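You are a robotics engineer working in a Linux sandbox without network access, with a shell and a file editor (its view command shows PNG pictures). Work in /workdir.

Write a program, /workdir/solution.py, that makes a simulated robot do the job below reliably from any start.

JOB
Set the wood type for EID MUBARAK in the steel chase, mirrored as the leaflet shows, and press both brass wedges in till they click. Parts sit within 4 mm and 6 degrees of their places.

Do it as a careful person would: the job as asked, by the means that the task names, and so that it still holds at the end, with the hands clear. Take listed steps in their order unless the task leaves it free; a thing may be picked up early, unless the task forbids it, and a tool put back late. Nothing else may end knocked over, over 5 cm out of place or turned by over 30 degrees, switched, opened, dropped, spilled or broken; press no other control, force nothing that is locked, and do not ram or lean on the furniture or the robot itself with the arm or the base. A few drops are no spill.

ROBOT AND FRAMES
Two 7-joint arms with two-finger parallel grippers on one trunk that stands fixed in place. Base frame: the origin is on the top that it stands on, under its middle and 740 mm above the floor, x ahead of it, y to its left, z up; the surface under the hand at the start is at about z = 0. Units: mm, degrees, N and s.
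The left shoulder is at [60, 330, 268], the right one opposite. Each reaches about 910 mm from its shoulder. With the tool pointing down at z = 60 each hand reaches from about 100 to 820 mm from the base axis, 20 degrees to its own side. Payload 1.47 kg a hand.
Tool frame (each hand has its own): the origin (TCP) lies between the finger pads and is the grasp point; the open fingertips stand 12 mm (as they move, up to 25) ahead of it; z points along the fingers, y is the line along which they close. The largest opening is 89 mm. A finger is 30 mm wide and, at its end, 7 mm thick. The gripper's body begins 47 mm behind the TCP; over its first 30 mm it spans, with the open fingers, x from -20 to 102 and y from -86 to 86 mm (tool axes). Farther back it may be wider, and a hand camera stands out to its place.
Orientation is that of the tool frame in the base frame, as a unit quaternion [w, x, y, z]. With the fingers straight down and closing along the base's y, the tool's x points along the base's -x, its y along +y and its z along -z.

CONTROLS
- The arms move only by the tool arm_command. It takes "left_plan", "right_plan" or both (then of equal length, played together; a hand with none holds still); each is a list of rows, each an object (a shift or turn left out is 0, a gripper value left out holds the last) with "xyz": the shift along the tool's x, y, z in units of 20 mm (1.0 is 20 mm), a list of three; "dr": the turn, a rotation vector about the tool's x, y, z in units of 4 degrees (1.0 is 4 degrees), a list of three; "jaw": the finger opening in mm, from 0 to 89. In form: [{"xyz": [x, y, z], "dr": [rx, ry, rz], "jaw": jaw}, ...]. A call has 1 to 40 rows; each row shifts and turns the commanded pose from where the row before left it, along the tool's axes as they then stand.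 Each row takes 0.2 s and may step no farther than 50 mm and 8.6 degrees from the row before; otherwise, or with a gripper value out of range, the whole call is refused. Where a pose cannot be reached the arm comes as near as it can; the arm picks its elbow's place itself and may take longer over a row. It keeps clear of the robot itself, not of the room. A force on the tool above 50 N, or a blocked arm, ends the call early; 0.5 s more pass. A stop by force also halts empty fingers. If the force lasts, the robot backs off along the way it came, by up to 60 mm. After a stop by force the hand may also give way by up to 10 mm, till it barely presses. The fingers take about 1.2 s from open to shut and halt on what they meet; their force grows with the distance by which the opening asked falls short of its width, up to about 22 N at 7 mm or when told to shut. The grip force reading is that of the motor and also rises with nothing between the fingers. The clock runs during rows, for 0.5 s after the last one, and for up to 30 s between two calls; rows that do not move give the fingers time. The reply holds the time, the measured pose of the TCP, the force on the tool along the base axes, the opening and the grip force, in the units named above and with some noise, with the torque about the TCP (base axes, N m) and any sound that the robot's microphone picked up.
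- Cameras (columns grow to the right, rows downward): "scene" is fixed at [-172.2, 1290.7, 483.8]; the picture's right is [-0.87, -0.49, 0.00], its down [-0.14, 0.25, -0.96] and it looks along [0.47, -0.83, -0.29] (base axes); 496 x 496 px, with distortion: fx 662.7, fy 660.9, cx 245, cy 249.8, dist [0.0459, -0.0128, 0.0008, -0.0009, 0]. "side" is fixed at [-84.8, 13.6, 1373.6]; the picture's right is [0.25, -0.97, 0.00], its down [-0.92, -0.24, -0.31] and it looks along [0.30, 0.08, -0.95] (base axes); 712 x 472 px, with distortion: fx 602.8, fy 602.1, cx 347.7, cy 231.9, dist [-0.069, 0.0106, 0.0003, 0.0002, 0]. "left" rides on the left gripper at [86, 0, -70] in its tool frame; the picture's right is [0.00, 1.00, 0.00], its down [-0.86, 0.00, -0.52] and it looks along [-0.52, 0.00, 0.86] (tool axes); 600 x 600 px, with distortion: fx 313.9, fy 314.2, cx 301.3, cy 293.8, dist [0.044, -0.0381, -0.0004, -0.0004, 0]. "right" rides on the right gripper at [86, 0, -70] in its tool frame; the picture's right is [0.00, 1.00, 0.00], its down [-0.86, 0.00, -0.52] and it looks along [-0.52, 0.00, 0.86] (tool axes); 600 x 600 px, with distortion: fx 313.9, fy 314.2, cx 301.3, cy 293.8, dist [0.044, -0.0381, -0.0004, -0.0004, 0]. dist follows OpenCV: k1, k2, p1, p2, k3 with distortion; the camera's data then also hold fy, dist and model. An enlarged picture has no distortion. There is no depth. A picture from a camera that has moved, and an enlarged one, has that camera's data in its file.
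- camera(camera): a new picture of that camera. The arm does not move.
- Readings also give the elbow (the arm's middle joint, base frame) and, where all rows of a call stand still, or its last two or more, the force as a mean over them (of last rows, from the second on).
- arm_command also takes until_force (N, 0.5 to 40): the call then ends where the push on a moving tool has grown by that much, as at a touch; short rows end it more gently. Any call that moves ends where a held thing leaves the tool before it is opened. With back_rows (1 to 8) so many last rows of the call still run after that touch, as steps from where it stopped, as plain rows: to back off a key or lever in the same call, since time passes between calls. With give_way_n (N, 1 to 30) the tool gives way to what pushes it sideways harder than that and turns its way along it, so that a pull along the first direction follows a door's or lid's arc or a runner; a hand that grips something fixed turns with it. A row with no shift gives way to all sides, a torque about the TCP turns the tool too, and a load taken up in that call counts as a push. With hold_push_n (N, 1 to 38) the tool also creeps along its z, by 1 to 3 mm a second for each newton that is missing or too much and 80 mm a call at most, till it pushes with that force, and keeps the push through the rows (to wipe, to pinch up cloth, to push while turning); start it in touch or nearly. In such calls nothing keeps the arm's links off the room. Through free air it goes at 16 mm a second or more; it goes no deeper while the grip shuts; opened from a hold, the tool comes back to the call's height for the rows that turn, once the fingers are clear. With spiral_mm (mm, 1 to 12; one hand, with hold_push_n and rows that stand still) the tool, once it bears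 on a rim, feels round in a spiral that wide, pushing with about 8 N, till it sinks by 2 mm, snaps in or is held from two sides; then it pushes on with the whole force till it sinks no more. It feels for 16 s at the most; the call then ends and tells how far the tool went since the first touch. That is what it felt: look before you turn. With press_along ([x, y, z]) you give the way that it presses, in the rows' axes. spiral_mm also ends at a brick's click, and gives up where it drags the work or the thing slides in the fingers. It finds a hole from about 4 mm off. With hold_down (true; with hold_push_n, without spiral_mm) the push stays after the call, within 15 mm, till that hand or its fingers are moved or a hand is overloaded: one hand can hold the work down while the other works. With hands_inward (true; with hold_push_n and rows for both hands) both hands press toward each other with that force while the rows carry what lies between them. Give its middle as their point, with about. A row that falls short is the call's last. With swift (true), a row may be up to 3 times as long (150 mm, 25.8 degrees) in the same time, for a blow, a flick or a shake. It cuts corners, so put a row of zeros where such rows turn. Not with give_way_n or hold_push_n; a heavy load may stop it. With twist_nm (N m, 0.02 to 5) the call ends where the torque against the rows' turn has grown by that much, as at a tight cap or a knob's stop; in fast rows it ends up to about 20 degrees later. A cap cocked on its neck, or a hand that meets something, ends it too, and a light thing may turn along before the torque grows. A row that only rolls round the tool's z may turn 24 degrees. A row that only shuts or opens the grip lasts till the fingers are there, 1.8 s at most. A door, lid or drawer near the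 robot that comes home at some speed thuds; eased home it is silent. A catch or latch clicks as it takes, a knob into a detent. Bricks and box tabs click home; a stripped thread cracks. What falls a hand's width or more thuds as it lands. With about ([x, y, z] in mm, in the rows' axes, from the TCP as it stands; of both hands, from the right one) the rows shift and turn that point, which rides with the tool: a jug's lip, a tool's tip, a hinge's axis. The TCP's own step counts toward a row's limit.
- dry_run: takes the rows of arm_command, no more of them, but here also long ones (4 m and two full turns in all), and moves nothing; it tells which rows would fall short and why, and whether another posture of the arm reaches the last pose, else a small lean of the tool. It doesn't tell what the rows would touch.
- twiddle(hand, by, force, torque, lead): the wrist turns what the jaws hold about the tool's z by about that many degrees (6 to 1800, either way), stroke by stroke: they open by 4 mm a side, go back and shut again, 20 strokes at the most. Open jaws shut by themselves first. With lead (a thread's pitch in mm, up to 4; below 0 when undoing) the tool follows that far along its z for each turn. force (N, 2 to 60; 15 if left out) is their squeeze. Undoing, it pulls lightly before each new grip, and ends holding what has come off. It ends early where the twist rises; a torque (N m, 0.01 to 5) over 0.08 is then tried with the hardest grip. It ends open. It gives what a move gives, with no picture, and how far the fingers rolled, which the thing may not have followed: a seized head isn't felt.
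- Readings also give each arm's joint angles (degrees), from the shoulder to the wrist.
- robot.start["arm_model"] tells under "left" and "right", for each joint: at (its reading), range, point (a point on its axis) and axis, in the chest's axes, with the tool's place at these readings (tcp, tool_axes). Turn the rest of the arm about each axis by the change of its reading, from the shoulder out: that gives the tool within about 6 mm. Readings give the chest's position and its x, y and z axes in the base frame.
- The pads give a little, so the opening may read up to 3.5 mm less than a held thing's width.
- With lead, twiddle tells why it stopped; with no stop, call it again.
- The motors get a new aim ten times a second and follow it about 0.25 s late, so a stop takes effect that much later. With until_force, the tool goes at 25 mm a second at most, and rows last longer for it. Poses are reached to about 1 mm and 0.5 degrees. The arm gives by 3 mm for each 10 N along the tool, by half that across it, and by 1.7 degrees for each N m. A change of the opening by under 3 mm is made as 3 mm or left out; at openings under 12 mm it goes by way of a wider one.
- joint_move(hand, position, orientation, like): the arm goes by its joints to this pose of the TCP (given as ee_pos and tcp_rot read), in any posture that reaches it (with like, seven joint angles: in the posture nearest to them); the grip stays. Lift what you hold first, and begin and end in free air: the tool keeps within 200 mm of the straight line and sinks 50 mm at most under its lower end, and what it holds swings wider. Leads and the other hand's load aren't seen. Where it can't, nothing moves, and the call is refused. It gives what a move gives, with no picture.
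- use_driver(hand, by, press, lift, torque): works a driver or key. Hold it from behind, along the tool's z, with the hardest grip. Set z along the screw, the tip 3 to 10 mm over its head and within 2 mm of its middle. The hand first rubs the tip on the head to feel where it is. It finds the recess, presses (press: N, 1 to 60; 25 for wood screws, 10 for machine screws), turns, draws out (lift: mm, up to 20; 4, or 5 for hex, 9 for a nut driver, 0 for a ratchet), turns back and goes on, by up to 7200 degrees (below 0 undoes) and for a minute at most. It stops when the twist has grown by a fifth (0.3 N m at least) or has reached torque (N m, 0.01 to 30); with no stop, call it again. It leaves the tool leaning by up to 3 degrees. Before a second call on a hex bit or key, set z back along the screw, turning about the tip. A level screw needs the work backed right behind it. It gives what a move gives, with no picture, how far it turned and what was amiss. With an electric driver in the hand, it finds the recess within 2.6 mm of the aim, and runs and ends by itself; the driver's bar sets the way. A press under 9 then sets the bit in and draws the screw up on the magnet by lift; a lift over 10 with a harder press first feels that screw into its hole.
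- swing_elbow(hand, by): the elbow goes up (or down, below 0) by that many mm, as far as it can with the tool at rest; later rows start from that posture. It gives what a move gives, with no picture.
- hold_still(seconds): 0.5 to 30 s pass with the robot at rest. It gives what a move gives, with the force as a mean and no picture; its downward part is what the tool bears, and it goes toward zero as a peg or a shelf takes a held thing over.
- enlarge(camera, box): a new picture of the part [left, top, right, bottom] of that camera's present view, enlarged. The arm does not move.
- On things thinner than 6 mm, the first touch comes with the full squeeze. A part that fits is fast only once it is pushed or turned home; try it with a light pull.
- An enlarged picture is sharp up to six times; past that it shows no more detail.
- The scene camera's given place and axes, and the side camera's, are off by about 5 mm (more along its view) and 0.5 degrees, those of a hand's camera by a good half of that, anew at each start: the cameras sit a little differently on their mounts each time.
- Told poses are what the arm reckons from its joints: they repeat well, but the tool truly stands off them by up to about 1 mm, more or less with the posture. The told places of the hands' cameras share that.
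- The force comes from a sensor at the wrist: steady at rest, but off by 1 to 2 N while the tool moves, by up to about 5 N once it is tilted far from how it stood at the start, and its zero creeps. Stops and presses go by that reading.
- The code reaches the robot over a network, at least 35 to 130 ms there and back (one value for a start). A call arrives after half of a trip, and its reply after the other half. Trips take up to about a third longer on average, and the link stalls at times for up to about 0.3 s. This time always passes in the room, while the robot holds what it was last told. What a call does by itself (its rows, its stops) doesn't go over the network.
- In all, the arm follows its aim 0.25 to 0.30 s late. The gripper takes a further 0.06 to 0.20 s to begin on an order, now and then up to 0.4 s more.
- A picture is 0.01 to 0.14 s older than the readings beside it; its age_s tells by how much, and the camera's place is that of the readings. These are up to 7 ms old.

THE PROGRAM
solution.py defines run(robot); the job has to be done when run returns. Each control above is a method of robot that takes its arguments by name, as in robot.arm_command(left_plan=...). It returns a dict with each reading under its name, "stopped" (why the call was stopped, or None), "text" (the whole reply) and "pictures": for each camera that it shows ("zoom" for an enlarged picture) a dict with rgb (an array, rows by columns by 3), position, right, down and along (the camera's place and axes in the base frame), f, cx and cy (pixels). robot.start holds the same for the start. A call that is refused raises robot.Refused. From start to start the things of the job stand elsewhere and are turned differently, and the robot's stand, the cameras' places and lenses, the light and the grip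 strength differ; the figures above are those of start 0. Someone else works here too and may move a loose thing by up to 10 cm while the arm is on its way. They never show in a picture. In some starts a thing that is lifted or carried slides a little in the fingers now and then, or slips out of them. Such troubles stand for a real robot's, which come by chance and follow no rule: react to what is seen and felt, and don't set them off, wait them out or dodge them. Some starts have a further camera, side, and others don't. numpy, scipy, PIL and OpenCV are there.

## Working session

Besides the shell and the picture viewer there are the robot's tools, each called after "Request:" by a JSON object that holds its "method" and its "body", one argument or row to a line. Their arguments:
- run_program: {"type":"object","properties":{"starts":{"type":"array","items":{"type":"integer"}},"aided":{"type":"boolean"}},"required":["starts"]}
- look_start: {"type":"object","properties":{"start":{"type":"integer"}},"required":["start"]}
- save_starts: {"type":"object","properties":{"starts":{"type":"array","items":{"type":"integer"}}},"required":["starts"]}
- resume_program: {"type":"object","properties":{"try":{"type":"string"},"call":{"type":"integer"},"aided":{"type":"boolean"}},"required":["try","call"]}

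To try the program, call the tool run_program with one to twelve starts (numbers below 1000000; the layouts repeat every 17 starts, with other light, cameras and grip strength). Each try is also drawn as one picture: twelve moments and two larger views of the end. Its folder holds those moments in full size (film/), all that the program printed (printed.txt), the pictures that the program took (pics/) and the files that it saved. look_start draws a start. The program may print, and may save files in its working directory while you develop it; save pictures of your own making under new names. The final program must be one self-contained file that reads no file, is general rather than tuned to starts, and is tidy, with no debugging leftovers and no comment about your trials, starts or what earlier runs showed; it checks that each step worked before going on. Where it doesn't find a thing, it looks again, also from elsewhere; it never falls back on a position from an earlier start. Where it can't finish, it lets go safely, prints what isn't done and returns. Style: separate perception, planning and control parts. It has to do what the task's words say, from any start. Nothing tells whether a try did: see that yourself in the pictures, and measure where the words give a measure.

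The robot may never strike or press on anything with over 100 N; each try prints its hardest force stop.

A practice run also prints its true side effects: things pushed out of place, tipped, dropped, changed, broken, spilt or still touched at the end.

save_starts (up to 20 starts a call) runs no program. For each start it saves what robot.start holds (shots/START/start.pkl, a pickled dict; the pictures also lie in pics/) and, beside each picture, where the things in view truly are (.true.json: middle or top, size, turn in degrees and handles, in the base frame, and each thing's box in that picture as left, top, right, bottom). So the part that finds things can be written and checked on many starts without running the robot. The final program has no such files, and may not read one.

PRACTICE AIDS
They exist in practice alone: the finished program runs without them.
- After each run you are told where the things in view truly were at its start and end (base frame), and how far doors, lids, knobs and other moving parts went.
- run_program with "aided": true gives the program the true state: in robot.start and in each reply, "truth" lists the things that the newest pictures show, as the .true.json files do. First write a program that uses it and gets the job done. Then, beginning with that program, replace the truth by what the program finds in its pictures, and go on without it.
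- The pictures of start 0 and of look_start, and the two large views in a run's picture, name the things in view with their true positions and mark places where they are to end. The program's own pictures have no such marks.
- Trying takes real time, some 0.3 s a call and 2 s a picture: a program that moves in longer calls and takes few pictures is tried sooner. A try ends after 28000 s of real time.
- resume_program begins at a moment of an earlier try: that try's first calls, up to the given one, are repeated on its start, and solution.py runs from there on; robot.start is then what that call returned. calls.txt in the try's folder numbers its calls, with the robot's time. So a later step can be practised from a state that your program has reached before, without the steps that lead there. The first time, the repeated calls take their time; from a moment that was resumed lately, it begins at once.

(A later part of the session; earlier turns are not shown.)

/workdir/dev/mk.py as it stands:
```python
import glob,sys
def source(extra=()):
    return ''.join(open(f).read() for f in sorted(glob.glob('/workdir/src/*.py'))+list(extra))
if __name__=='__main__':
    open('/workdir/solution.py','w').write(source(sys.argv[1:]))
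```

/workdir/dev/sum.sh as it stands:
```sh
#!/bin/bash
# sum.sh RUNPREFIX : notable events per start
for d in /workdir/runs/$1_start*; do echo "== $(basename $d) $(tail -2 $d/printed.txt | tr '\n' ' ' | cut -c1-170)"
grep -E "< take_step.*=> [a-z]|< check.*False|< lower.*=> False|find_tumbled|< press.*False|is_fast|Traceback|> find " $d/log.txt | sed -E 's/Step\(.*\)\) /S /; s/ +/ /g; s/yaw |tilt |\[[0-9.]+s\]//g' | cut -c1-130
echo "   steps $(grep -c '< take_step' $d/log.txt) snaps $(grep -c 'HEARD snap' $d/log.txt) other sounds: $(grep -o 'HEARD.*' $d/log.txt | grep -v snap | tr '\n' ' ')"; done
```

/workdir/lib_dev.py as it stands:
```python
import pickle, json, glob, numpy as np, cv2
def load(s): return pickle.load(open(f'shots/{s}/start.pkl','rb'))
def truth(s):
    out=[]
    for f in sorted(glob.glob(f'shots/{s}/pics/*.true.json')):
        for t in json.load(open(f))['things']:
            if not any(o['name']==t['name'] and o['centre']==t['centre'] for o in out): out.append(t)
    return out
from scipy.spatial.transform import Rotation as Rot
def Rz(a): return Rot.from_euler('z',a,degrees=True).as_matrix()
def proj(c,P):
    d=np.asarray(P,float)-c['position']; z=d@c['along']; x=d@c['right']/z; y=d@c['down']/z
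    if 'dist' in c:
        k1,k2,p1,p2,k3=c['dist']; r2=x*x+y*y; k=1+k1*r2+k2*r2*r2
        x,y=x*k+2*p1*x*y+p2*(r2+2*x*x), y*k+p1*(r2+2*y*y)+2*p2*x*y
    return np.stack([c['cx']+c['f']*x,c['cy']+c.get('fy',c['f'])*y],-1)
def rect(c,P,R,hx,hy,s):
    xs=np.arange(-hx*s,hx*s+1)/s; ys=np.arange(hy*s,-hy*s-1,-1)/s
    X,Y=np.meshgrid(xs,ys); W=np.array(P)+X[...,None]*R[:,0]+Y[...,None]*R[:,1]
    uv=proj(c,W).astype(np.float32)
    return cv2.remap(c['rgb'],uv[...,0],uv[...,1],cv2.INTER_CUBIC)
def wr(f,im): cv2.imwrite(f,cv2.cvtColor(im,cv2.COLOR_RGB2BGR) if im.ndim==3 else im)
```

```bash
cd /workdir && (OMP_NUM_THREADS=1 timeout 560 python3 dev/mock.py 3 slip=0.1 > /tmp/m1.txt 2>&1 &) ; OMP_NUM_THREADS=1 timeout 560 python3 dev/mock.py 8 > /tmp/m2.txt 2>&1; sleep 45; cat /tmp/m1.txt /tmp/m2.txt | cut -c1-300; python3 dev/mk.py dev/wrap.py && python3 -c "import solution"
```

```text
== layout 3
Done: the type is set and both wedges are pressed home.
sim 519 s, real 102 s, 443 calls
14/14 set, 2 snapped, 89 pics; dropped I [1. 0. 0.]; slid R; slid K
== layout 8
Done: the type is set and both wedges are pressed home.
sim 460 s, real 58 s, 403 calls
14/14 set, 2 snapped, 80 pics; CLASH row left -0.2
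```

Request:
{"method": "run_program", "body": {
  "starts": [111,112,113,114,115,116,117,118,119,120,121,122]
}}

```text
start 111: the program ran to its end; ended at 550 s after 379 calls; force stops 0; side effects: none; picture: runs/034_start111/film.png
truly, at the start (base frame, mm): steel type chase middle [324.0, 94.0, 8.0], turned -88.0 degrees; crescent type block middle [155.0, 41.0, 12.0], turned -95.0 degrees; letter e type block middle [443.0, 130.0, 12.0], turned 133.0 degrees; letter i type block middle [205.0, 22.0, 12.0], turned 44.0 degrees; letter d type block middle [305.0, 302.0, 20.0], turned -170.0 degrees; star type block middle [383.0, 436.0, 12.0], turned 66.0 degrees; letter m type block middle [458.0, -263.0, 12.0], turned 63.0 degrees; letter u type block middle [164.0, 280.0, 12.0], turned 156.0 degrees; letter b type block middle [113.0, -172.0, 12.0], turned -91.0 degrees; letter a type block middle [272.0, -148.0, 20.0], turned -104.0 degrees; letter r type block middle [204.0, 148.0, 12.0], turned -155.0 degrees; letter a type block middle [136.0, 115.0, 12.0], turned 47.0 degrees; letter k type block middle [187.0, 444.0, 12.0], turned -167.0 degrees; brass wedge middle [489.0, 315.0, 12.0], turned 0.0 degrees; brass wedge middle [274.0, -71.0, 16.0], turned -89.0 degrees; type board middle [345.0, 318.0, 4.0], turned -90.0 degrees
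truly, at the end (base frame, mm): steel type chase middle [324.0, 94.0, 8.0], turned -88.0 degrees; crescent type block middle [354.0, 40.0, 17.0], turned -88.0 degrees; letter e type block middle [353.0, 66.0, 17.0], turned -88.0 degrees; letter i type block middle [352.0, 84.0, 17.0], turned -88.0 degrees; letter d type block middle [352.0, 103.0, 17.0], turned -88.0 degrees; star type block middle [350.0, 133.0, 17.0], turned -88.0 degrees; letter m type block middle [300.0, 1.0, 17.0], turned -88.0 degrees; letter u type block middle [299.0, 32.0, 17.0], turned -88.0 degrees; letter b type block middle [298.0, 58.0, 17.0], turned -88.0 degrees; letter a type block middle [294.0, 141.0, 17.0], turned -88.0 degrees; letter r type block middle [295.0, 113.0, 17.0], turned -88.0 degrees; letter a type block middle [296.0, 86.0, 17.0], turned -88.0 degrees; letter k type block middle [293.0, 170.0, 17.0], turned -88.0 degrees; brass wedge middle [349.0, 158.0, 15.0], turned -88.0 degrees; brass wedge middle [292.0, 193.0, 15.0], turned -88.0 degrees; type board middle [309.0, -122.0, 4.0], turned -90.0 degrees
truly, parts that move: light switch rocker turns from -7 (shut) to 7 (open) degrees: 7 at the start, 7 to 7 on the way, 7 at the end; door lever turns from 0 (shut) to 40 (open) degrees: -0 at the start, -0 to -0 on the way, -0 at the end
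Done: the type is set and both wedges are pressed home.
sim 550 s, real 878 s, 379 calls

start 112: the program ran to its end; ended at 570 s after 394 calls; force stops 0; side effects: none; picture: runs/034_start112/film.png
truly, at the start (base frame, mm): steel type chase middle [355.0, 2.0, 8.0], turned -88.0 degrees; crescent type block middle [472.0, -388.0, 12.0], turned -41.0 degrees; letter e type block middle [462.0, 243.0, 20.0], turned 152.0 degrees; letter i type block middle [395.0, -334.0, 12.0], turned 103.0 degrees; letter d type block middle [161.0, 80.0, 12.0], turned 100.0 degrees; star type block middle [130.0, 141.0, 12.0], turned -138.0 degrees; letter m type block middle [144.0, 8.0, 12.0], turned 109.0 degrees; letter u type block middle [236.0, 49.0, 12.0], turned -98.0 degrees; letter b type block middle [112.0, -71.0, 12.0], turned -169.0 degrees; letter a type block middle [209.0, -38.0, 12.0], turned -111.0 degrees; letter r type block middle [305.0, 320.0, 12.0], turned 155.0 degrees; letter a type block middle [232.0, -100.0, 12.0], turned 4.0 degrees; letter k type block middle [158.0, 249.0, 12.0], turned 57.0 degrees; brass wedge middle [414.0, 298.0, 10.0], turned 92.0 degrees; brass wedge middle [401.0, -192.0, 16.0], turned 43.0 degrees; type board middle [345.0, -238.0, 4.0], turned -90.0 degrees
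truly, at the end (base frame, mm): steel type chase middle [355.0, 2.0, 8.0], turned -88.0 degrees; crescent type block middle [385.0, -52.0, 17.0], turned -88.0 degrees; letter e type block middle [384.0, -26.0, 17.0], turned -88.0 degrees; letter i type block middle [383.0, -8.0, 17.0], turned -88.0 degrees; letter d type block middle [383.0, 11.0, 17.0], turned -88.0 degrees; star type block middle [381.0, 40.0, 17.0], turned -88.0 degrees; letter m type block middle [330.0, -91.0, 17.0], turned -88.0 degrees; letter u type block middle [329.0, -59.0, 17.0], turned -88.0 degrees; letter b type block middle [328.0, -33.0, 17.0], turned -88.0 degrees; letter a type block middle [327.0, -6.0, 17.0], turned -88.0 degrees; letter r type block middle [326.0, 22.0, 17.0], turned -88.0 degrees; letter a type block middle [325.0, 49.0, 17.0], turned -88.0 degrees; letter k type block middle [324.0, 78.0, 17.0], turned -88.0 degrees; brass wedge middle [380.0, 66.0, 15.0], turned -88.0 degrees; brass wedge middle [323.0, 102.0, 15.0], turned -89.0 degrees; type board middle [345.0, -238.0, 4.0], turned -90.0 degrees
Done: the type is set and both wedges are pressed home.
sim 570 s, real 905 s, 394 calls

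start 113: the program ran to its end; ended at 548 s after 367 calls; force stops 0; side effects: none; picture: runs/034_start113/film.png
truly, at the start (base frame, mm): steel type chase middle [356.0, 0.0, 8.0], turned -87.0 degrees; crescent type block middle [476.0, -235.0, 20.0], turned 101.0 degrees; letter e type block middle [470.0, 64.0, 12.0], turned -44.0 degrees; letter i type block middle [439.0, -354.0, 12.0], turned 108.0 degrees; letter d type block middle [186.0, 97.0, 12.0], turned 85.0 degrees; star type block middle [230.0, 294.0, 18.0], turned -20.0 degrees; letter m type block middle [101.0, -76.0, 12.0], turned 77.0 degrees; letter u type block middle [445.0, 333.0, 12.0], turned 178.0 degrees; letter b type block middle [175.0, -1.0, 12.0], turned 29.0 degrees; letter a type block middle [355.0, -248.0, 20.0], turned 62.0 degrees; letter r type block middle [471.0, 226.0, 20.0], turned 12.0 degrees; letter a type block middle [472.0, -39.0, 12.0], turned 56.0 degrees; letter k type block middle [356.0, 319.0, 12.0], turned -66.0 degrees; brass wedge middle [126.0, 157.0, 8.0], turned 27.0 degrees; brass wedge middle [432.0, -170.0, 16.0], turned 62.0 degrees; type board middle [366.0, -231.0, 4.0], turned -87.0 degrees
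truly, at the end (base frame, mm): steel type chase middle [356.0, -1.0, 8.0], turned -87.0 degrees; crescent type block middle [387.0, -54.0, 17.0], turned -87.0 degrees; letter e type block middle [386.0, -28.0, 17.0], turned -87.0 degrees; letter i type block middle [385.0, -10.0, 17.0], turned -87.0 degrees; letter d type block middle [384.0, 9.0, 17.0], turned -87.0 degrees; star type block middle [382.0, 39.0, 17.0], turned -87.0 degrees; letter m type block middle [333.0, -93.0, 17.0], turned -87.0 degrees; letter u type block middle [331.0, -62.0, 17.0], turned -87.0 degrees; letter b type block middle [330.0, -36.0, 17.0], turned -87.0 degrees; letter a type block middle [326.0, 46.0, 17.0], turned -87.0 degrees; letter r type block middle [327.0, 19.0, 17.0], turned -87.0 degrees; letter a type block middle [329.0, -9.0, 17.0], turned -87.0 degrees; letter k type block middle [325.0, 76.0, 17.0], turned -87.0 degrees; brass wedge middle [323.0, 99.0, 15.0], turned -87.0 degrees; brass wedge middle [381.0, 64.0, 15.0], turned -87.0 degrees; type board middle [345.0, 218.0, 4.0], turned -90.0 degrees
Done: the type is set and both wedges are pressed home.
sim 548 s, real 884 s, 367 calls

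start 114: the program ran to its end; ended at 510 s after 355 calls; force stops 0; side effects: none; picture: runs/034_start114/film.png
truly, at the start (base frame, mm): steel type chase middle [504.0, 412.0, 8.0], turned -44.0 degrees; crescent type block middle [266.0, 54.0, 12.0], turned -76.0 degrees; letter e type block middle [693.0, 633.0, 12.0], turned 89.0 degrees; letter i type block middle [625.0, 247.0, 12.0], turned -155.0 degrees; letter d type block middle [668.0, 295.0, 12.0], turned -119.0 degrees; star type block middle [608.0, 461.0, 20.0], turned 11.0 degrees; letter m type block middle [526.0, 225.0, 12.0], turned -119.0 degrees; letter u type block middle [324.0, 382.0, 12.0], turned -12.0 degrees; letter b type block middle [436.0, 95.0, 20.0], turned -15.0 degrees; letter a type block middle [234.0, 431.0, 12.0], turned -9.0 degrees; letter r type block middle [569.0, 172.0, 12.0], turned 89.0 degrees; letter a type block middle [434.0, 265.0, 12.0], turned -134.0 degrees; letter k type block middle [453.0, 628.0, 12.0], turned -141.0 degrees; brass wedge middle [640.0, 661.0, 8.0], turned 88.0 degrees; brass wedge middle [323.0, 220.0, 16.0], turned 111.0 degrees; type board middle [377.0, 138.0, 4.0], turned -139.0 degrees
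truly, at the end (base frame, mm): steel type chase middle [504.0, 412.0, 8.0], turned -44.0 degrees; crescent type block middle [563.0, 394.0, 17.0], turned -44.0 degrees; letter e type block middle [545.0, 412.0, 17.0], turned -44.0 degrees; letter i type block middle [532.0, 425.0, 17.0], turned 136.0 degrees; letter d type block middle [518.0, 438.0, 17.0], turned -44.0 degrees; star type block middle [497.0, 459.0, 17.0], turned -45.0 degrees; letter m type block middle [550.0, 329.0, 17.0], turned -44.0 degrees; letter u type block middle [528.0, 351.0, 17.0], turned -44.0 degrees; letter b type block middle [509.0, 368.0, 17.0], turned -44.0 degrees; letter a type block middle [450.0, 426.0, 17.0], turned -44.0 degrees; letter r type block middle [470.0, 407.0, 17.0], turned -44.0 degrees; letter a type block middle [490.0, 388.0, 17.0], turned -44.0 degrees; letter k type block middle [429.0, 447.0, 17.0], turned -44.0 degrees; brass wedge middle [479.0, 476.0, 15.0], turned -44.0 degrees; brass wedge middle [412.0, 463.0, 15.0], turned -44.0 degrees; type board middle [681.0, 476.0, 4.0], turned -135.0 degrees
Done: the type is set and both wedges are pressed home.
sim 510 s, real 831 s, 355 calls

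start 115: the program ran to its end; ended at 618 s after 425 calls; force stops 0; side effects: none; picture: runs/034_start115/film.png
truly, at the start (base frame, mm): steel type chase middle [345.0, 190.0, 8.0], turned -90.0 degrees; crescent type block middle [357.0, -155.0, 12.0], turned -17.0 degrees; letter e type block middle [204.0, 253.0, 12.0], turned -32.0 degrees; letter i type block middle [586.0, -65.0, 12.0], turned 155.0 degrees; letter d type block middle [212.0, 434.0, 20.0], turned 154.0 degrees; star type block middle [134.0, 459.0, 12.0], turned 73.0 degrees; letter m type block middle [252.0, -12.0, 20.0], turned -76.0 degrees; letter u type block middle [232.0, 518.0, 12.0], turned -97.0 degrees; letter b type block middle [313.0, 20.0, 20.0], turned 173.0 degrees; letter a type block middle [231.0, 165.0, 12.0], turned -36.0 degrees; letter r type block middle [476.0, 285.0, 12.0], turned 85.0 degrees; letter a type block middle [473.0, 23.0, 20.0], turned -72.0 degrees; letter k type block middle [418.0, 442.0, 20.0], turned 53.0 degrees; brass wedge middle [459.0, 227.0, 8.0], turned 154.0 degrees; brass wedge middle [229.0, 105.0, 8.0], turned 143.0 degrees; type leaflet middle [619.0, 190.0, 133.0], turned -90.0 degrees
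truly, at the end (base frame, mm): steel type chase middle [345.0, 190.0, 8.0], turned -90.0 degrees; crescent type block middle [373.0, 135.0, 17.0], turned -90.0 degrees; letter e type block middle [373.0, 161.0, 17.0], turned -90.0 degrees; letter i type block middle [373.0, 179.0, 17.0], turned -90.0 degrees; letter d type block middle [373.0, 198.0, 17.0], turned -90.0 degrees; star type block middle [373.0, 228.0, 17.0], turned -90.0 degrees; letter m type block middle [317.0, 99.0, 17.0], turned -90.0 degrees; letter u type block middle [317.0, 130.0, 17.0], turned -90.0 degrees; letter b type block middle [317.0, 156.0, 17.0], turned -90.0 degrees; letter a type block middle [317.0, 183.0, 17.0], turned -90.0 degrees; letter r type block middle [317.0, 211.0, 17.0], turned -90.0 degrees; letter a type block middle [317.0, 238.0, 17.0], turned -90.0 degrees; letter k type block middle [317.0, 268.0, 17.0], turned -90.0 degrees; brass wedge middle [373.0, 253.0, 15.0], turned -90.0 degrees; brass wedge middle [317.0, 291.0, 15.0], turned -90.0 degrees; type board middle [345.0, -38.0, 4.0], turned -90.0 degrees
Done: the type is set and both wedges are pressed home.
sim 618 s, real 941 s, 423 calls

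start 116: the program ran to its end; ended at 701 s after 491 calls; force stops 0; side effects: none; picture: runs/034_start116/film.png
truly, at the start (base frame, mm): steel type chase middle [328.0, 182.0, 8.0], turned -90.0 degrees; crescent type block middle [216.0, 81.0, 12.0], turned -170.0 degrees; letter e type block middle [141.0, 508.0, 12.0], turned 95.0 degrees; letter i type block middle [396.0, -88.0, 20.0], turned 96.0 degrees; letter d type block middle [445.0, 285.0, 12.0], turned 136.0 degrees; star type block middle [531.0, 528.0, 12.0], turned -33.0 degrees; letter m type block middle [135.0, -136.0, 12.0], turned 176.0 degrees; letter u type block middle [193.0, 147.0, 12.0], turned 26.0 degrees; letter b type block middle [240.0, -5.0, 20.0], turned -163.0 degrees; letter a type block middle [305.0, -125.0, 15.0], turned -106.0 degrees; letter r type block middle [350.0, 446.0, 20.0], turned -10.0 degrees; letter a type block middle [321.0, -182.0, 12.0], turned 164.0 degrees; letter k type block middle [153.0, 227.0, 12.0], turned 124.0 degrees; brass wedge middle [533.0, 442.0, 8.0], turned 4.0 degrees; brass wedge middle [444.0, 91.0, 8.0], turned -150.0 degrees; type leaflet middle [617.0, 193.0, 133.0], turned -89.0 degrees
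truly, at the end (base frame, mm): steel type chase middle [328.0, 182.0, 8.0], turned -90.0 degrees; crescent type block middle [356.0, 126.0, 17.0], turned -90.0 degrees; letter e type block middle [356.0, 153.0, 17.0], turned -90.0 degrees; letter i type block middle [356.0, 170.0, 17.0], turned -90.0 degrees; letter d type block middle [356.0, 190.0, 17.0], turned -90.0 degrees; star type block middle [356.0, 219.0, 17.0], turned -90.0 degrees; letter m type block middle [300.0, 90.0, 17.0], turned -90.0 degrees; letter u type block middle [300.0, 122.0, 17.0], turned -90.0 degrees; letter b type block middle [300.0, 148.0, 17.0], turned -90.0 degrees; letter a type block middle [300.0, 175.0, 17.0], turned -90.0 degrees; letter r type block middle [300.0, 203.0, 17.0], turned -90.0 degrees; letter a type block middle [300.0, 230.0, 17.0], turned -90.0 degrees; letter k type block middle [300.0, 259.0, 17.0], turned -90.0 degrees; brass wedge middle [300.0, 283.0, 15.0], turned -90.0 degrees; brass wedge middle [356.0, 245.0, 15.0], turned -90.0 degrees; type board middle [345.0, -38.0, 4.0], turned -90.0 degrees
Done: the type is set and both wedges are pressed home.
sim 701 s, real 1094 s, 491 calls

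start 117: the program ran to its end; ended at 633 s after 412 calls; force stops 0; side effects: none; picture: runs/034_start117/film.png
truly, at the start (base frame, mm): steel type chase middle [344.0, 206.0, 8.0], turned 2.0 degrees; crescent type block middle [310.0, 79.0, 12.0], turned 90.0 degrees; letter e type block middle [188.0, 406.0, 12.0], turned -38.0 degrees; letter i type block middle [272.0, -138.0, 12.0], turned 105.0 degrees; letter d type block middle [134.0, 225.0, 12.0], turned 124.0 degrees; star type block middle [112.0, 471.0, 12.0], turned 124.0 degrees; letter m type block middle [136.0, -29.0, 12.0], turned 82.0 degrees; letter u type block middle [285.0, 532.0, 12.0], turned 173.0 degrees; letter b type block middle [250.0, -75.0, 20.0], turned 139.0 degrees; letter a type block middle [489.0, -43.0, 16.0], turned 6.0 degrees; letter r type block middle [412.0, 502.0, 16.0], turned -15.0 degrees; letter a type block middle [380.0, -130.0, 12.0], turned 23.0 degrees; letter k type block middle [273.0, 473.0, 20.0], turned -107.0 degrees; brass wedge middle [307.0, 335.0, 10.0], turned -112.0 degrees; brass wedge middle [129.0, 55.0, 8.0], turned -147.0 degrees; type board middle [345.0, -38.0, 4.0], turned -90.0 degrees
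truly, at the end (base frame, mm): steel type chase middle [344.0, 207.0, 8.0], turned 2.0 degrees; crescent type block middle [398.0, 236.0, 17.0], turned 2.0 degrees; letter e type block middle [372.0, 236.0, 17.0], turned 2.0 degrees; letter i type block middle [355.0, 235.0, 17.0], turned 2.0 degrees; letter d type block middle [335.0, 234.0, 17.0], turned 2.0 degrees; star type block middle [306.0, 234.0, 17.0], turned 2.0 degrees; letter m type block middle [437.0, 181.0, 17.0], turned 2.0 degrees; letter u type block middle [405.0, 180.0, 17.0], turned 2.0 degrees; letter b type block middle [379.0, 180.0, 17.0], turned 2.0 degrees; letter a type block middle [352.0, 179.0, 17.0], turned 2.0 degrees; letter r type block middle [324.0, 178.0, 17.0], turned 2.0 degrees; letter a type block middle [297.0, 177.0, 17.0], turned 2.0 degrees; letter k type block middle [267.0, 176.0, 17.0], turned 2.0 degrees; brass wedge middle [280.0, 232.0, 15.0], turned 2.0 degrees; brass wedge middle [244.0, 175.0, 15.0], turned 2.0 degrees; type board middle [345.0, 418.0, 4.0], turned -90.0 degrees
Done: the type is set and both wedges are pressed home.
sim 632 s, real 967 s, 409 calls

start 118: the program ran to its end; ended at 588 s after 395 calls; force stops 0; side effects: none; picture: runs/034_start118/film.png
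truly, at the start (base frame, mm): steel type chase middle [367.0, 27.0, 8.0], turned -179.0 degrees; crescent type block middle [455.0, -111.0, 12.0], turned -173.0 degrees; letter e type block middle [549.0, 295.0, 12.0], turned -99.0 degrees; letter i type block middle [94.0, -197.0, 12.0], turned -79.0 degrees; letter d type block middle [486.0, 144.0, 15.0], turned 162.0 degrees; star type block middle [364.0, 296.0, 17.0], turned -179.0 degrees; letter m type block middle [333.0, -119.0, 12.0], turned -113.0 degrees; letter u type block middle [126.0, 149.0, 12.0], turned 45.0 degrees; letter b type block middle [219.0, -329.0, 15.0], turned -159.0 degrees; letter a type block middle [252.0, -118.0, 12.0], turned 105.0 degrees; letter r type block middle [160.0, 224.0, 12.0], turned -3.0 degrees; letter a type block middle [170.0, 41.0, 12.0], turned 115.0 degrees; letter k type block middle [374.0, 229.0, 20.0], turned -87.0 degrees; brass wedge middle [479.0, 249.0, 15.0], turned 0.0 degrees; brass wedge middle [346.0, -298.0, 16.0], turned 28.0 degrees; type board middle [354.0, -246.0, 4.0], turned -84.0 degrees
truly, at the end (base frame, mm): steel type chase middle [367.0, 27.0, 8.0], turned -179.0 degrees; crescent type block middle [312.0, -2.0, 17.0], turned -179.0 degrees; letter e type block middle [339.0, -1.0, 17.0], turned -179.0 degrees; letter i type block middle [356.0, -1.0, 17.0], turned 1.0 degrees; letter d type block middle [376.0, -1.0, 17.0], turned -179.0 degrees; star type block middle [406.0, -1.0, 17.0], turned -179.0 degrees; letter m type block middle [276.0, 54.0, 17.0], turned -179.0 degrees; letter u type block middle [307.0, 54.0, 17.0], turned -179.0 degrees; letter b type block middle [333.0, 54.0, 17.0], turned -179.0 degrees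; letter a type block middle [415.0, 55.0, 17.0], turned -179.0 degrees; letter r type block middle [388.0, 55.0, 17.0], turned -179.0 degrees; letter a type block middle [360.0, 55.0, 17.0], turned -179.0 degrees; letter k type block middle [445.0, 56.0, 17.0], turned -179.0 degrees; brass wedge middle [468.0, 56.0, 15.0], turned -179.0 degrees; brass wedge middle [431.0, 0.0, 15.0], turned -179.0 degrees; type leaflet middle [611.0, -26.0, 133.0], turned -90.0 degrees
Done: the type is set and both wedges are pressed home.
sim 588 s, real 953 s, 395 calls

start 119: the program ran to its end; ended at 625 s after 412 calls; force stops 0; side effects: none; picture: runs/034_start119/film.png
truly, at the start (base frame, mm): steel type chase middle [264.0, 226.0, 8.0], turned 4.0 degrees; crescent type block middle [524.0, -71.0, 12.0], turned 82.0 degrees; letter e type block middle [130.0, 420.0, 12.0], turned 151.0 degrees; letter i type block middle [335.0, -202.0, 12.0], turned 22.0 degrees; letter d type block middle [315.0, 347.0, 20.0], turned -38.0 degrees; star type block middle [458.0, 395.0, 20.0], turned 93.0 degrees; letter m type block middle [406.0, -23.0, 20.0], turned -110.0 degrees; letter u type block middle [518.0, 507.0, 12.0], turned -161.0 degrees; letter b type block middle [279.0, 84.0, 12.0], turned 96.0 degrees; letter a type block middle [468.0, 93.0, 12.0], turned 140.0 degrees; letter r type block middle [444.0, 181.0, 12.0], turned -58.0 degrees; letter a type block middle [425.0, -93.0, 20.0], turned 131.0 degrees; letter k type block middle [293.0, 388.0, 20.0], turned -4.0 degrees; brass wedge middle [341.0, 527.0, 8.0], turned 80.0 degrees; brass wedge middle [458.0, 256.0, 8.0], turned 166.0 degrees; type board middle [347.0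, -40.0, 4.0], turned -91.0 degrees
truly, at the end (base frame, mm): steel type chase middle [264.0, 226.0, 8.0], turned 4.0 degrees; crescent type block middle [317.0, 258.0, 17.0], turned 4.0 degrees; letter e type block middle [291.0, 256.0, 17.0], turned 4.0 degrees; letter i type block middle [273.0, 254.0, 17.0], turned 4.0 degrees; letter d type block middle [253.0, 253.0, 17.0], turned 4.0 degrees; star type block middle [224.0, 251.0, 17.0], turned 4.0 degrees; letter m type block middle [357.0, 205.0, 17.0], turned 4.0 degrees; letter u type block middle [326.0, 202.0, 17.0], turned 5.0 degrees; letter b type block middle [300.0, 200.0, 17.0], turned 5.0 degrees; letter a type block middle [273.0, 199.0, 17.0], turned 4.0 degrees; letter r type block middle [245.0, 196.0, 17.0], turned 4.0 degrees; letter a type block middle [217.0, 194.0, 17.0], turned 4.0 degrees; letter k type block middle [188.0, 192.0, 17.0], turned 4.0 degrees; brass wedge middle [165.0, 190.0, 15.0], turned 5.0 degrees; brass wedge middle [199.0, 249.0, 15.0], turned 4.0 degrees; type board middle [354.0, 403.0, 4.0], turned -90.0 degrees
Done: the type is set and both wedges are pressed home.
sim 625 s, real 1012 s, 410 calls

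start 120: the program ran to its end; ended at 628 s after 402 calls; force stops 0; side effects: none; picture: runs/034_start120/film.png
truly, at the start (base frame, mm): steel type chase middle [329.0, 98.0, 8.0], turned -92.0 degrees; crescent type block middle [458.0, -8.0, 12.0], turned 17.0 degrees; letter e type block middle [473.0, 420.0, 16.0], turned 123.0 degrees; letter i type block middle [435.0, 181.0, 12.0], turned 121.0 degrees; letter d type block middle [193.0, 173.0, 12.0], turned -97.0 degrees; star type block middle [116.0, 138.0, 12.0], turned 154.0 degrees; letter m type block middle [338.0, -266.0, 12.0], turned -129.0 degrees; letter u type block middle [396.0, 333.0, 20.0], turned 173.0 degrees; letter b type block middle [527.0, -170.0, 12.0], turned 78.0 degrees; letter a type block middle [244.0, -181.0, 20.0], turned 93.0 degrees; letter r type block middle [262.0, 421.0, 20.0], turned 118.0 degrees; letter a type block middle [455.0, 81.0, 12.0], turned -115.0 degrees; letter k type block middle [201.0, -8.0, 12.0], turned 123.0 degrees; brass wedge middle [434.0, 278.0, 16.0], turned 65.0 degrees; brass wedge middle [492.0, 196.0, 8.0], turned 19.0 degrees; type leaflet middle [619.0, 90.0, 133.0], turned -90.0 degrees
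truly, at the end (base frame, mm): steel type chase middle [329.0, 98.0, 8.0], turned -92.0 degrees; crescent type block middle [355.0, 42.0, 17.0], turned -92.0 degrees; letter e type block middle [356.0, 68.0, 17.0], turned -92.0 degrees; letter i type block middle [357.0, 86.0, 17.0], turned -92.0 degrees; letter d type block middle [357.0, 105.0, 17.0], turned -92.0 degrees; star type block middle [359.0, 135.0, 17.0], turned -92.0 degrees; letter m type block middle [298.0, 8.0, 17.0], turned -92.0 degrees; letter u type block middle [299.0, 39.0, 17.0], turned -92.0 degrees; letter b type block middle [300.0, 65.0, 17.0], turned -92.0 degrees; letter a type block middle [303.0, 148.0, 17.0], turned -92.0 degrees; letter r type block middle [302.0, 120.0, 17.0], turned -92.0 degrees; letter a type block middle [301.0, 92.0, 17.0], turned -92.0 degrees; letter k type block middle [304.0, 177.0, 17.0], turned -92.0 degrees; brass wedge middle [360.0, 160.0, 15.0], turned -92.0 degrees; brass wedge middle [305.0, 200.0, 15.0], turned -92.0 degrees; type leaflet middle [619.0, 90.0, 133.0], turned -90.0 degrees
Done: the type is set and both wedges are pressed home.
sim 628 s, real 963 s, 399 calls

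start 121: the program ran to its end; ended at 759 s after 485 calls; force stops 0; side effects: none; picture: runs/034_start121/film.png
truly, at the start (base frame, mm): steel type chase middle [379.0, -12.0, 8.0], turned -103.0 degrees; crescent type block middle [170.0, -296.0, 12.0], turned -76.0 degrees; letter e type block middle [330.0, 194.0, 20.0], turned -152.0 degrees; letter i type block middle [179.0, -78.0, 12.0], turned -151.0 degrees; letter d type block middle [179.0, 144.0, 12.0], turned -167.0 degrees; star type block middle [513.0, 326.0, 12.0], turned 72.0 degrees; letter m type block middle [222.0, 21.0, 12.0], turned 71.0 degrees; letter u type block middle [148.0, 254.0, 12.0], turned -50.0 degrees; letter b type block middle [241.0, -39.0, 12.0], turned 68.0 degrees; letter a type block middle [495.0, -264.0, 16.0], turned -29.0 degrees; letter r type block middle [565.0, 249.0, 12.0], turned -156.0 degrees; letter a type block middle [126.0, -19.0, 12.0], turned -42.0 degrees; letter k type block middle [463.0, 253.0, 20.0], turned 109.0 degrees; brass wedge middle [227.0, 242.0, 16.0], turned -51.0 degrees; brass wedge middle [273.0, -310.0, 16.0], turned 166.0 degrees; type board middle [350.0, -253.0, 4.0], turned -87.0 degrees
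truly, at the end (base frame, mm): steel type chase middle [379.0, -12.0, 8.0], turned -103.0 degrees; crescent type block middle [394.0, -72.0, 17.0], turned -103.0 degrees; letter e type block middle [400.0, -46.0, 17.0], turned -103.0 degrees; letter i type block middle [404.0, -29.0, 17.0], turned 77.0 degrees; letter d type block middle [408.0, -10.0, 17.0], turned -103.0 degrees; star type block middle [415.0, 19.0, 17.0], turned -103.0 degrees; letter m type block middle [331.0, -94.0, 17.0], turned -103.0 degrees; letter u type block middle [338.0, -64.0, 17.0], turned -103.0 degrees; letter b type block middle [344.0, -38.0, 17.0], turned -103.0 degrees; letter a type block middle [363.0, 42.0, 17.0], turned -103.0 degrees; letter r type block middle [357.0, 15.0, 17.0], turned -103.0 degrees; letter a type block middle [350.0, -12.0, 17.0], turned -103.0 degrees; letter k type block middle [370.0, 71.0, 17.0], turned -103.0 degrees; brass wedge middle [421.0, 43.0, 15.0], turned -103.0 degrees; brass wedge middle [375.0, 93.0, 15.0], turned 77.0 degrees; type leaflet middle [619.0, -10.0, 133.0], turned -90.0 degrees
Done: the type is set and both wedges are pressed home.
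sim 759 s, real 1185 s, 482 calls

start 122: the program ran to its end; ended at 558 s after 387 calls; force stops 0; side effects: none; picture: runs/034_start122/film.png
truly, at the start (base frame, mm): steel type chase middle [330.0, 1.0, 8.0], turned -88.0 degrees; crescent type block middle [185.0, 8.0, 12.0], turned 84.0 degrees; letter e type block middle [429.0, 318.0, 20.0], turned 48.0 degrees; letter i type block middle [468.0, -187.0, 12.0], turned 176.0 degrees; letter d type block middle [150.0, 79.0, 12.0], turned 171.0 degrees; star type block middle [207.0, 133.0, 12.0], turned 124.0 degrees; letter m type block middle [376.0, -372.0, 12.0], turned -25.0 degrees; letter u type block middle [135.0, 266.0, 12.0], turned 58.0 degrees; letter b type block middle [380.0, -293.0, 20.0], turned -42.0 degrees; letter a type block middle [281.0, -199.0, 20.0], turned -38.0 degrees; letter r type block middle [439.0, 89.0, 12.0], turned -173.0 degrees; letter a type block middle [306.0, -292.0, 20.0], turned 84.0 degrees; letter k type block middle [452.0, 262.0, 20.0], turned -167.0 degrees; brass wedge middle [212.0, -62.0, 8.0], turned 21.0 degrees; brass wedge middle [459.0, -53.0, 8.0], turned -93.0 degrees; type board middle [282.0, -255.0, 4.0], turned -79.0 degrees
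truly, at the end (base frame, mm): steel type chase middle [330.0, 1.0, 8.0], turned -88.0 degrees; crescent type block middle [360.0, -54.0, 17.0], turned -88.0 degrees; letter e type block middle [359.0, -27.0, 17.0], turned -88.0 degrees; letter i type block middle [359.0, -10.0, 17.0], turned -88.0 degrees; letter d type block middle [358.0, 10.0, 17.0], turned -88.0 degrees; star type block middle [357.0, 40.0, 17.0], turned -88.0 degrees; letter m type block middle [306.0, -91.0, 17.0], turned -88.0 degrees; letter u type block middle [304.0, -60.0, 17.0], turned -88.0 degrees; letter b type block middle [303.0, -34.0, 17.0], turned -88.0 degrees; letter a type block middle [302.0, -7.0, 17.0], turned -88.0 degrees; letter r type block middle [301.0, 21.0, 17.0], turned -88.0 degrees; letter a type block middle [301.0, 48.0, 17.0], turned -88.0 degrees; letter k type block middle [300.0, 78.0, 17.0], turned -89.0 degrees; brass wedge middle [299.0, 101.0, 15.0], turned -88.0 degrees; brass wedge middle [356.0, 65.0, 15.0], turned -88.0 degrees; type board middle [343.0, 261.0, 4.0], turned -91.0 degrees
truly, parts that move: door lever turns from 0 (shut) to 40 (open) degrees: -0 at the start, -0 to -0 on the way, -0 at the end
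Done: the type is set and both wedges are pressed home.
sim 558 s, real 939 s, 387 calls
```

```bash
cd /workdir; dev/sum.sh 034 | grep -v "> find fn$" | cut -c1-200
```

```text
== 034_start111 Done: the type is set and both wedges are pressed home. sim 550 s, real 878 s, 379 calls 
   steps 17 snaps 2 other sounds: 
== 034_start112 Done: the type is set and both wedges are pressed home. sim 570 s, real 905 s, 394 calls 
 42 52.1 < take_step crescent(437.0 -257.1 58.9 -58.8 0.4) S => lost  
 45 55.0 < find_tumbled pic crescent [437.0, -257.1, 58.9] 108 => None  
   steps 18 snaps 2 other sounds: 
== 034_start113 Done: the type is set and both wedges are pressed home. sim 548 s, real 884 s, 367 calls 
   steps 17 snaps 2 other sounds: 
== 034_start114 Done: the type is set and both wedges are pressed home. sim 510 s, real 831 s, 355 calls 
 43 55.6 < take_step crescent(265.7 54.6 11.5 -76.5 0.0) S => missed  
   steps 17 snaps 2 other sounds: 
== 034_start115 Done: the type is set and both wedges are pressed home. sim 618 s, real 941 s, 423 calls 
   steps 19 snaps 2 other sounds: 
== 034_start116 Done: the type is set and both wedges are pressed home. sim 701 s, real 1094 s, 491 calls 
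 70 91.3 > find fn None
   steps 18 snaps 2 other sounds: 
== 034_start117 Done: the type is set and both wedges are pressed home. sim 632 s, real 967 s, 409 calls 
 355 543.3 < take_step wedge(128.9 54.3 7.3 -158.3 90.0) S => missed  
   steps 19 snaps 2 other sounds: 
== 034_start118 Done: the type is set and both wedges are pressed home. sim 588 s, real 953 s, 395 calls 
   steps 18 snaps 2 other sounds: 
== 034_start119 Done: the type is set and both wedges are pressed home. sim 625 s, real 1012 s, 410 calls 
   steps 18 snaps 2 other sounds: 
== 034_start120 Done: the type is set and both wedges are pressed home. sim 628 s, real 963 s, 399 calls 
 36 49.0 < take_step crescent(458.0 -8.5 11.6 17.1 0.0) S => missed  
 39 51.3 < take_step crescent(458.0 -8.5 11.6 17.1 0.0) S => elsewhere  
   steps 19 snaps 2 other sounds: 
== 034_start121 Done: the type is set and both wedges are pressed home. sim 759 s, real 1185 s, 482 calls 
 318 503.7 < take_step R(358.6 19.9 60.4 -102.5 0.3) S => lost  
 321 506.6 < find_tumbled pic R [358.6, 19.9, 60.4] 108 => None  
 324 513.5 < find_tumbled pic R [358.6, 19.9, 60.4] 108 => None  
   steps 21 snaps 2 other sounds: 
== 034_start122 Done: the type is set and both wedges are pressed home. sim 558 s, real 939 s, 387 calls 
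 83 112.5 < take_step I(468.2 -187.5 11.5 175.8 0.0) S => missed  
 210 296.2 < take_step U(129.9 269.3 11.6 58.5 0.0) S => unreachable  
   steps 19 snaps 2 other sounds: 
```

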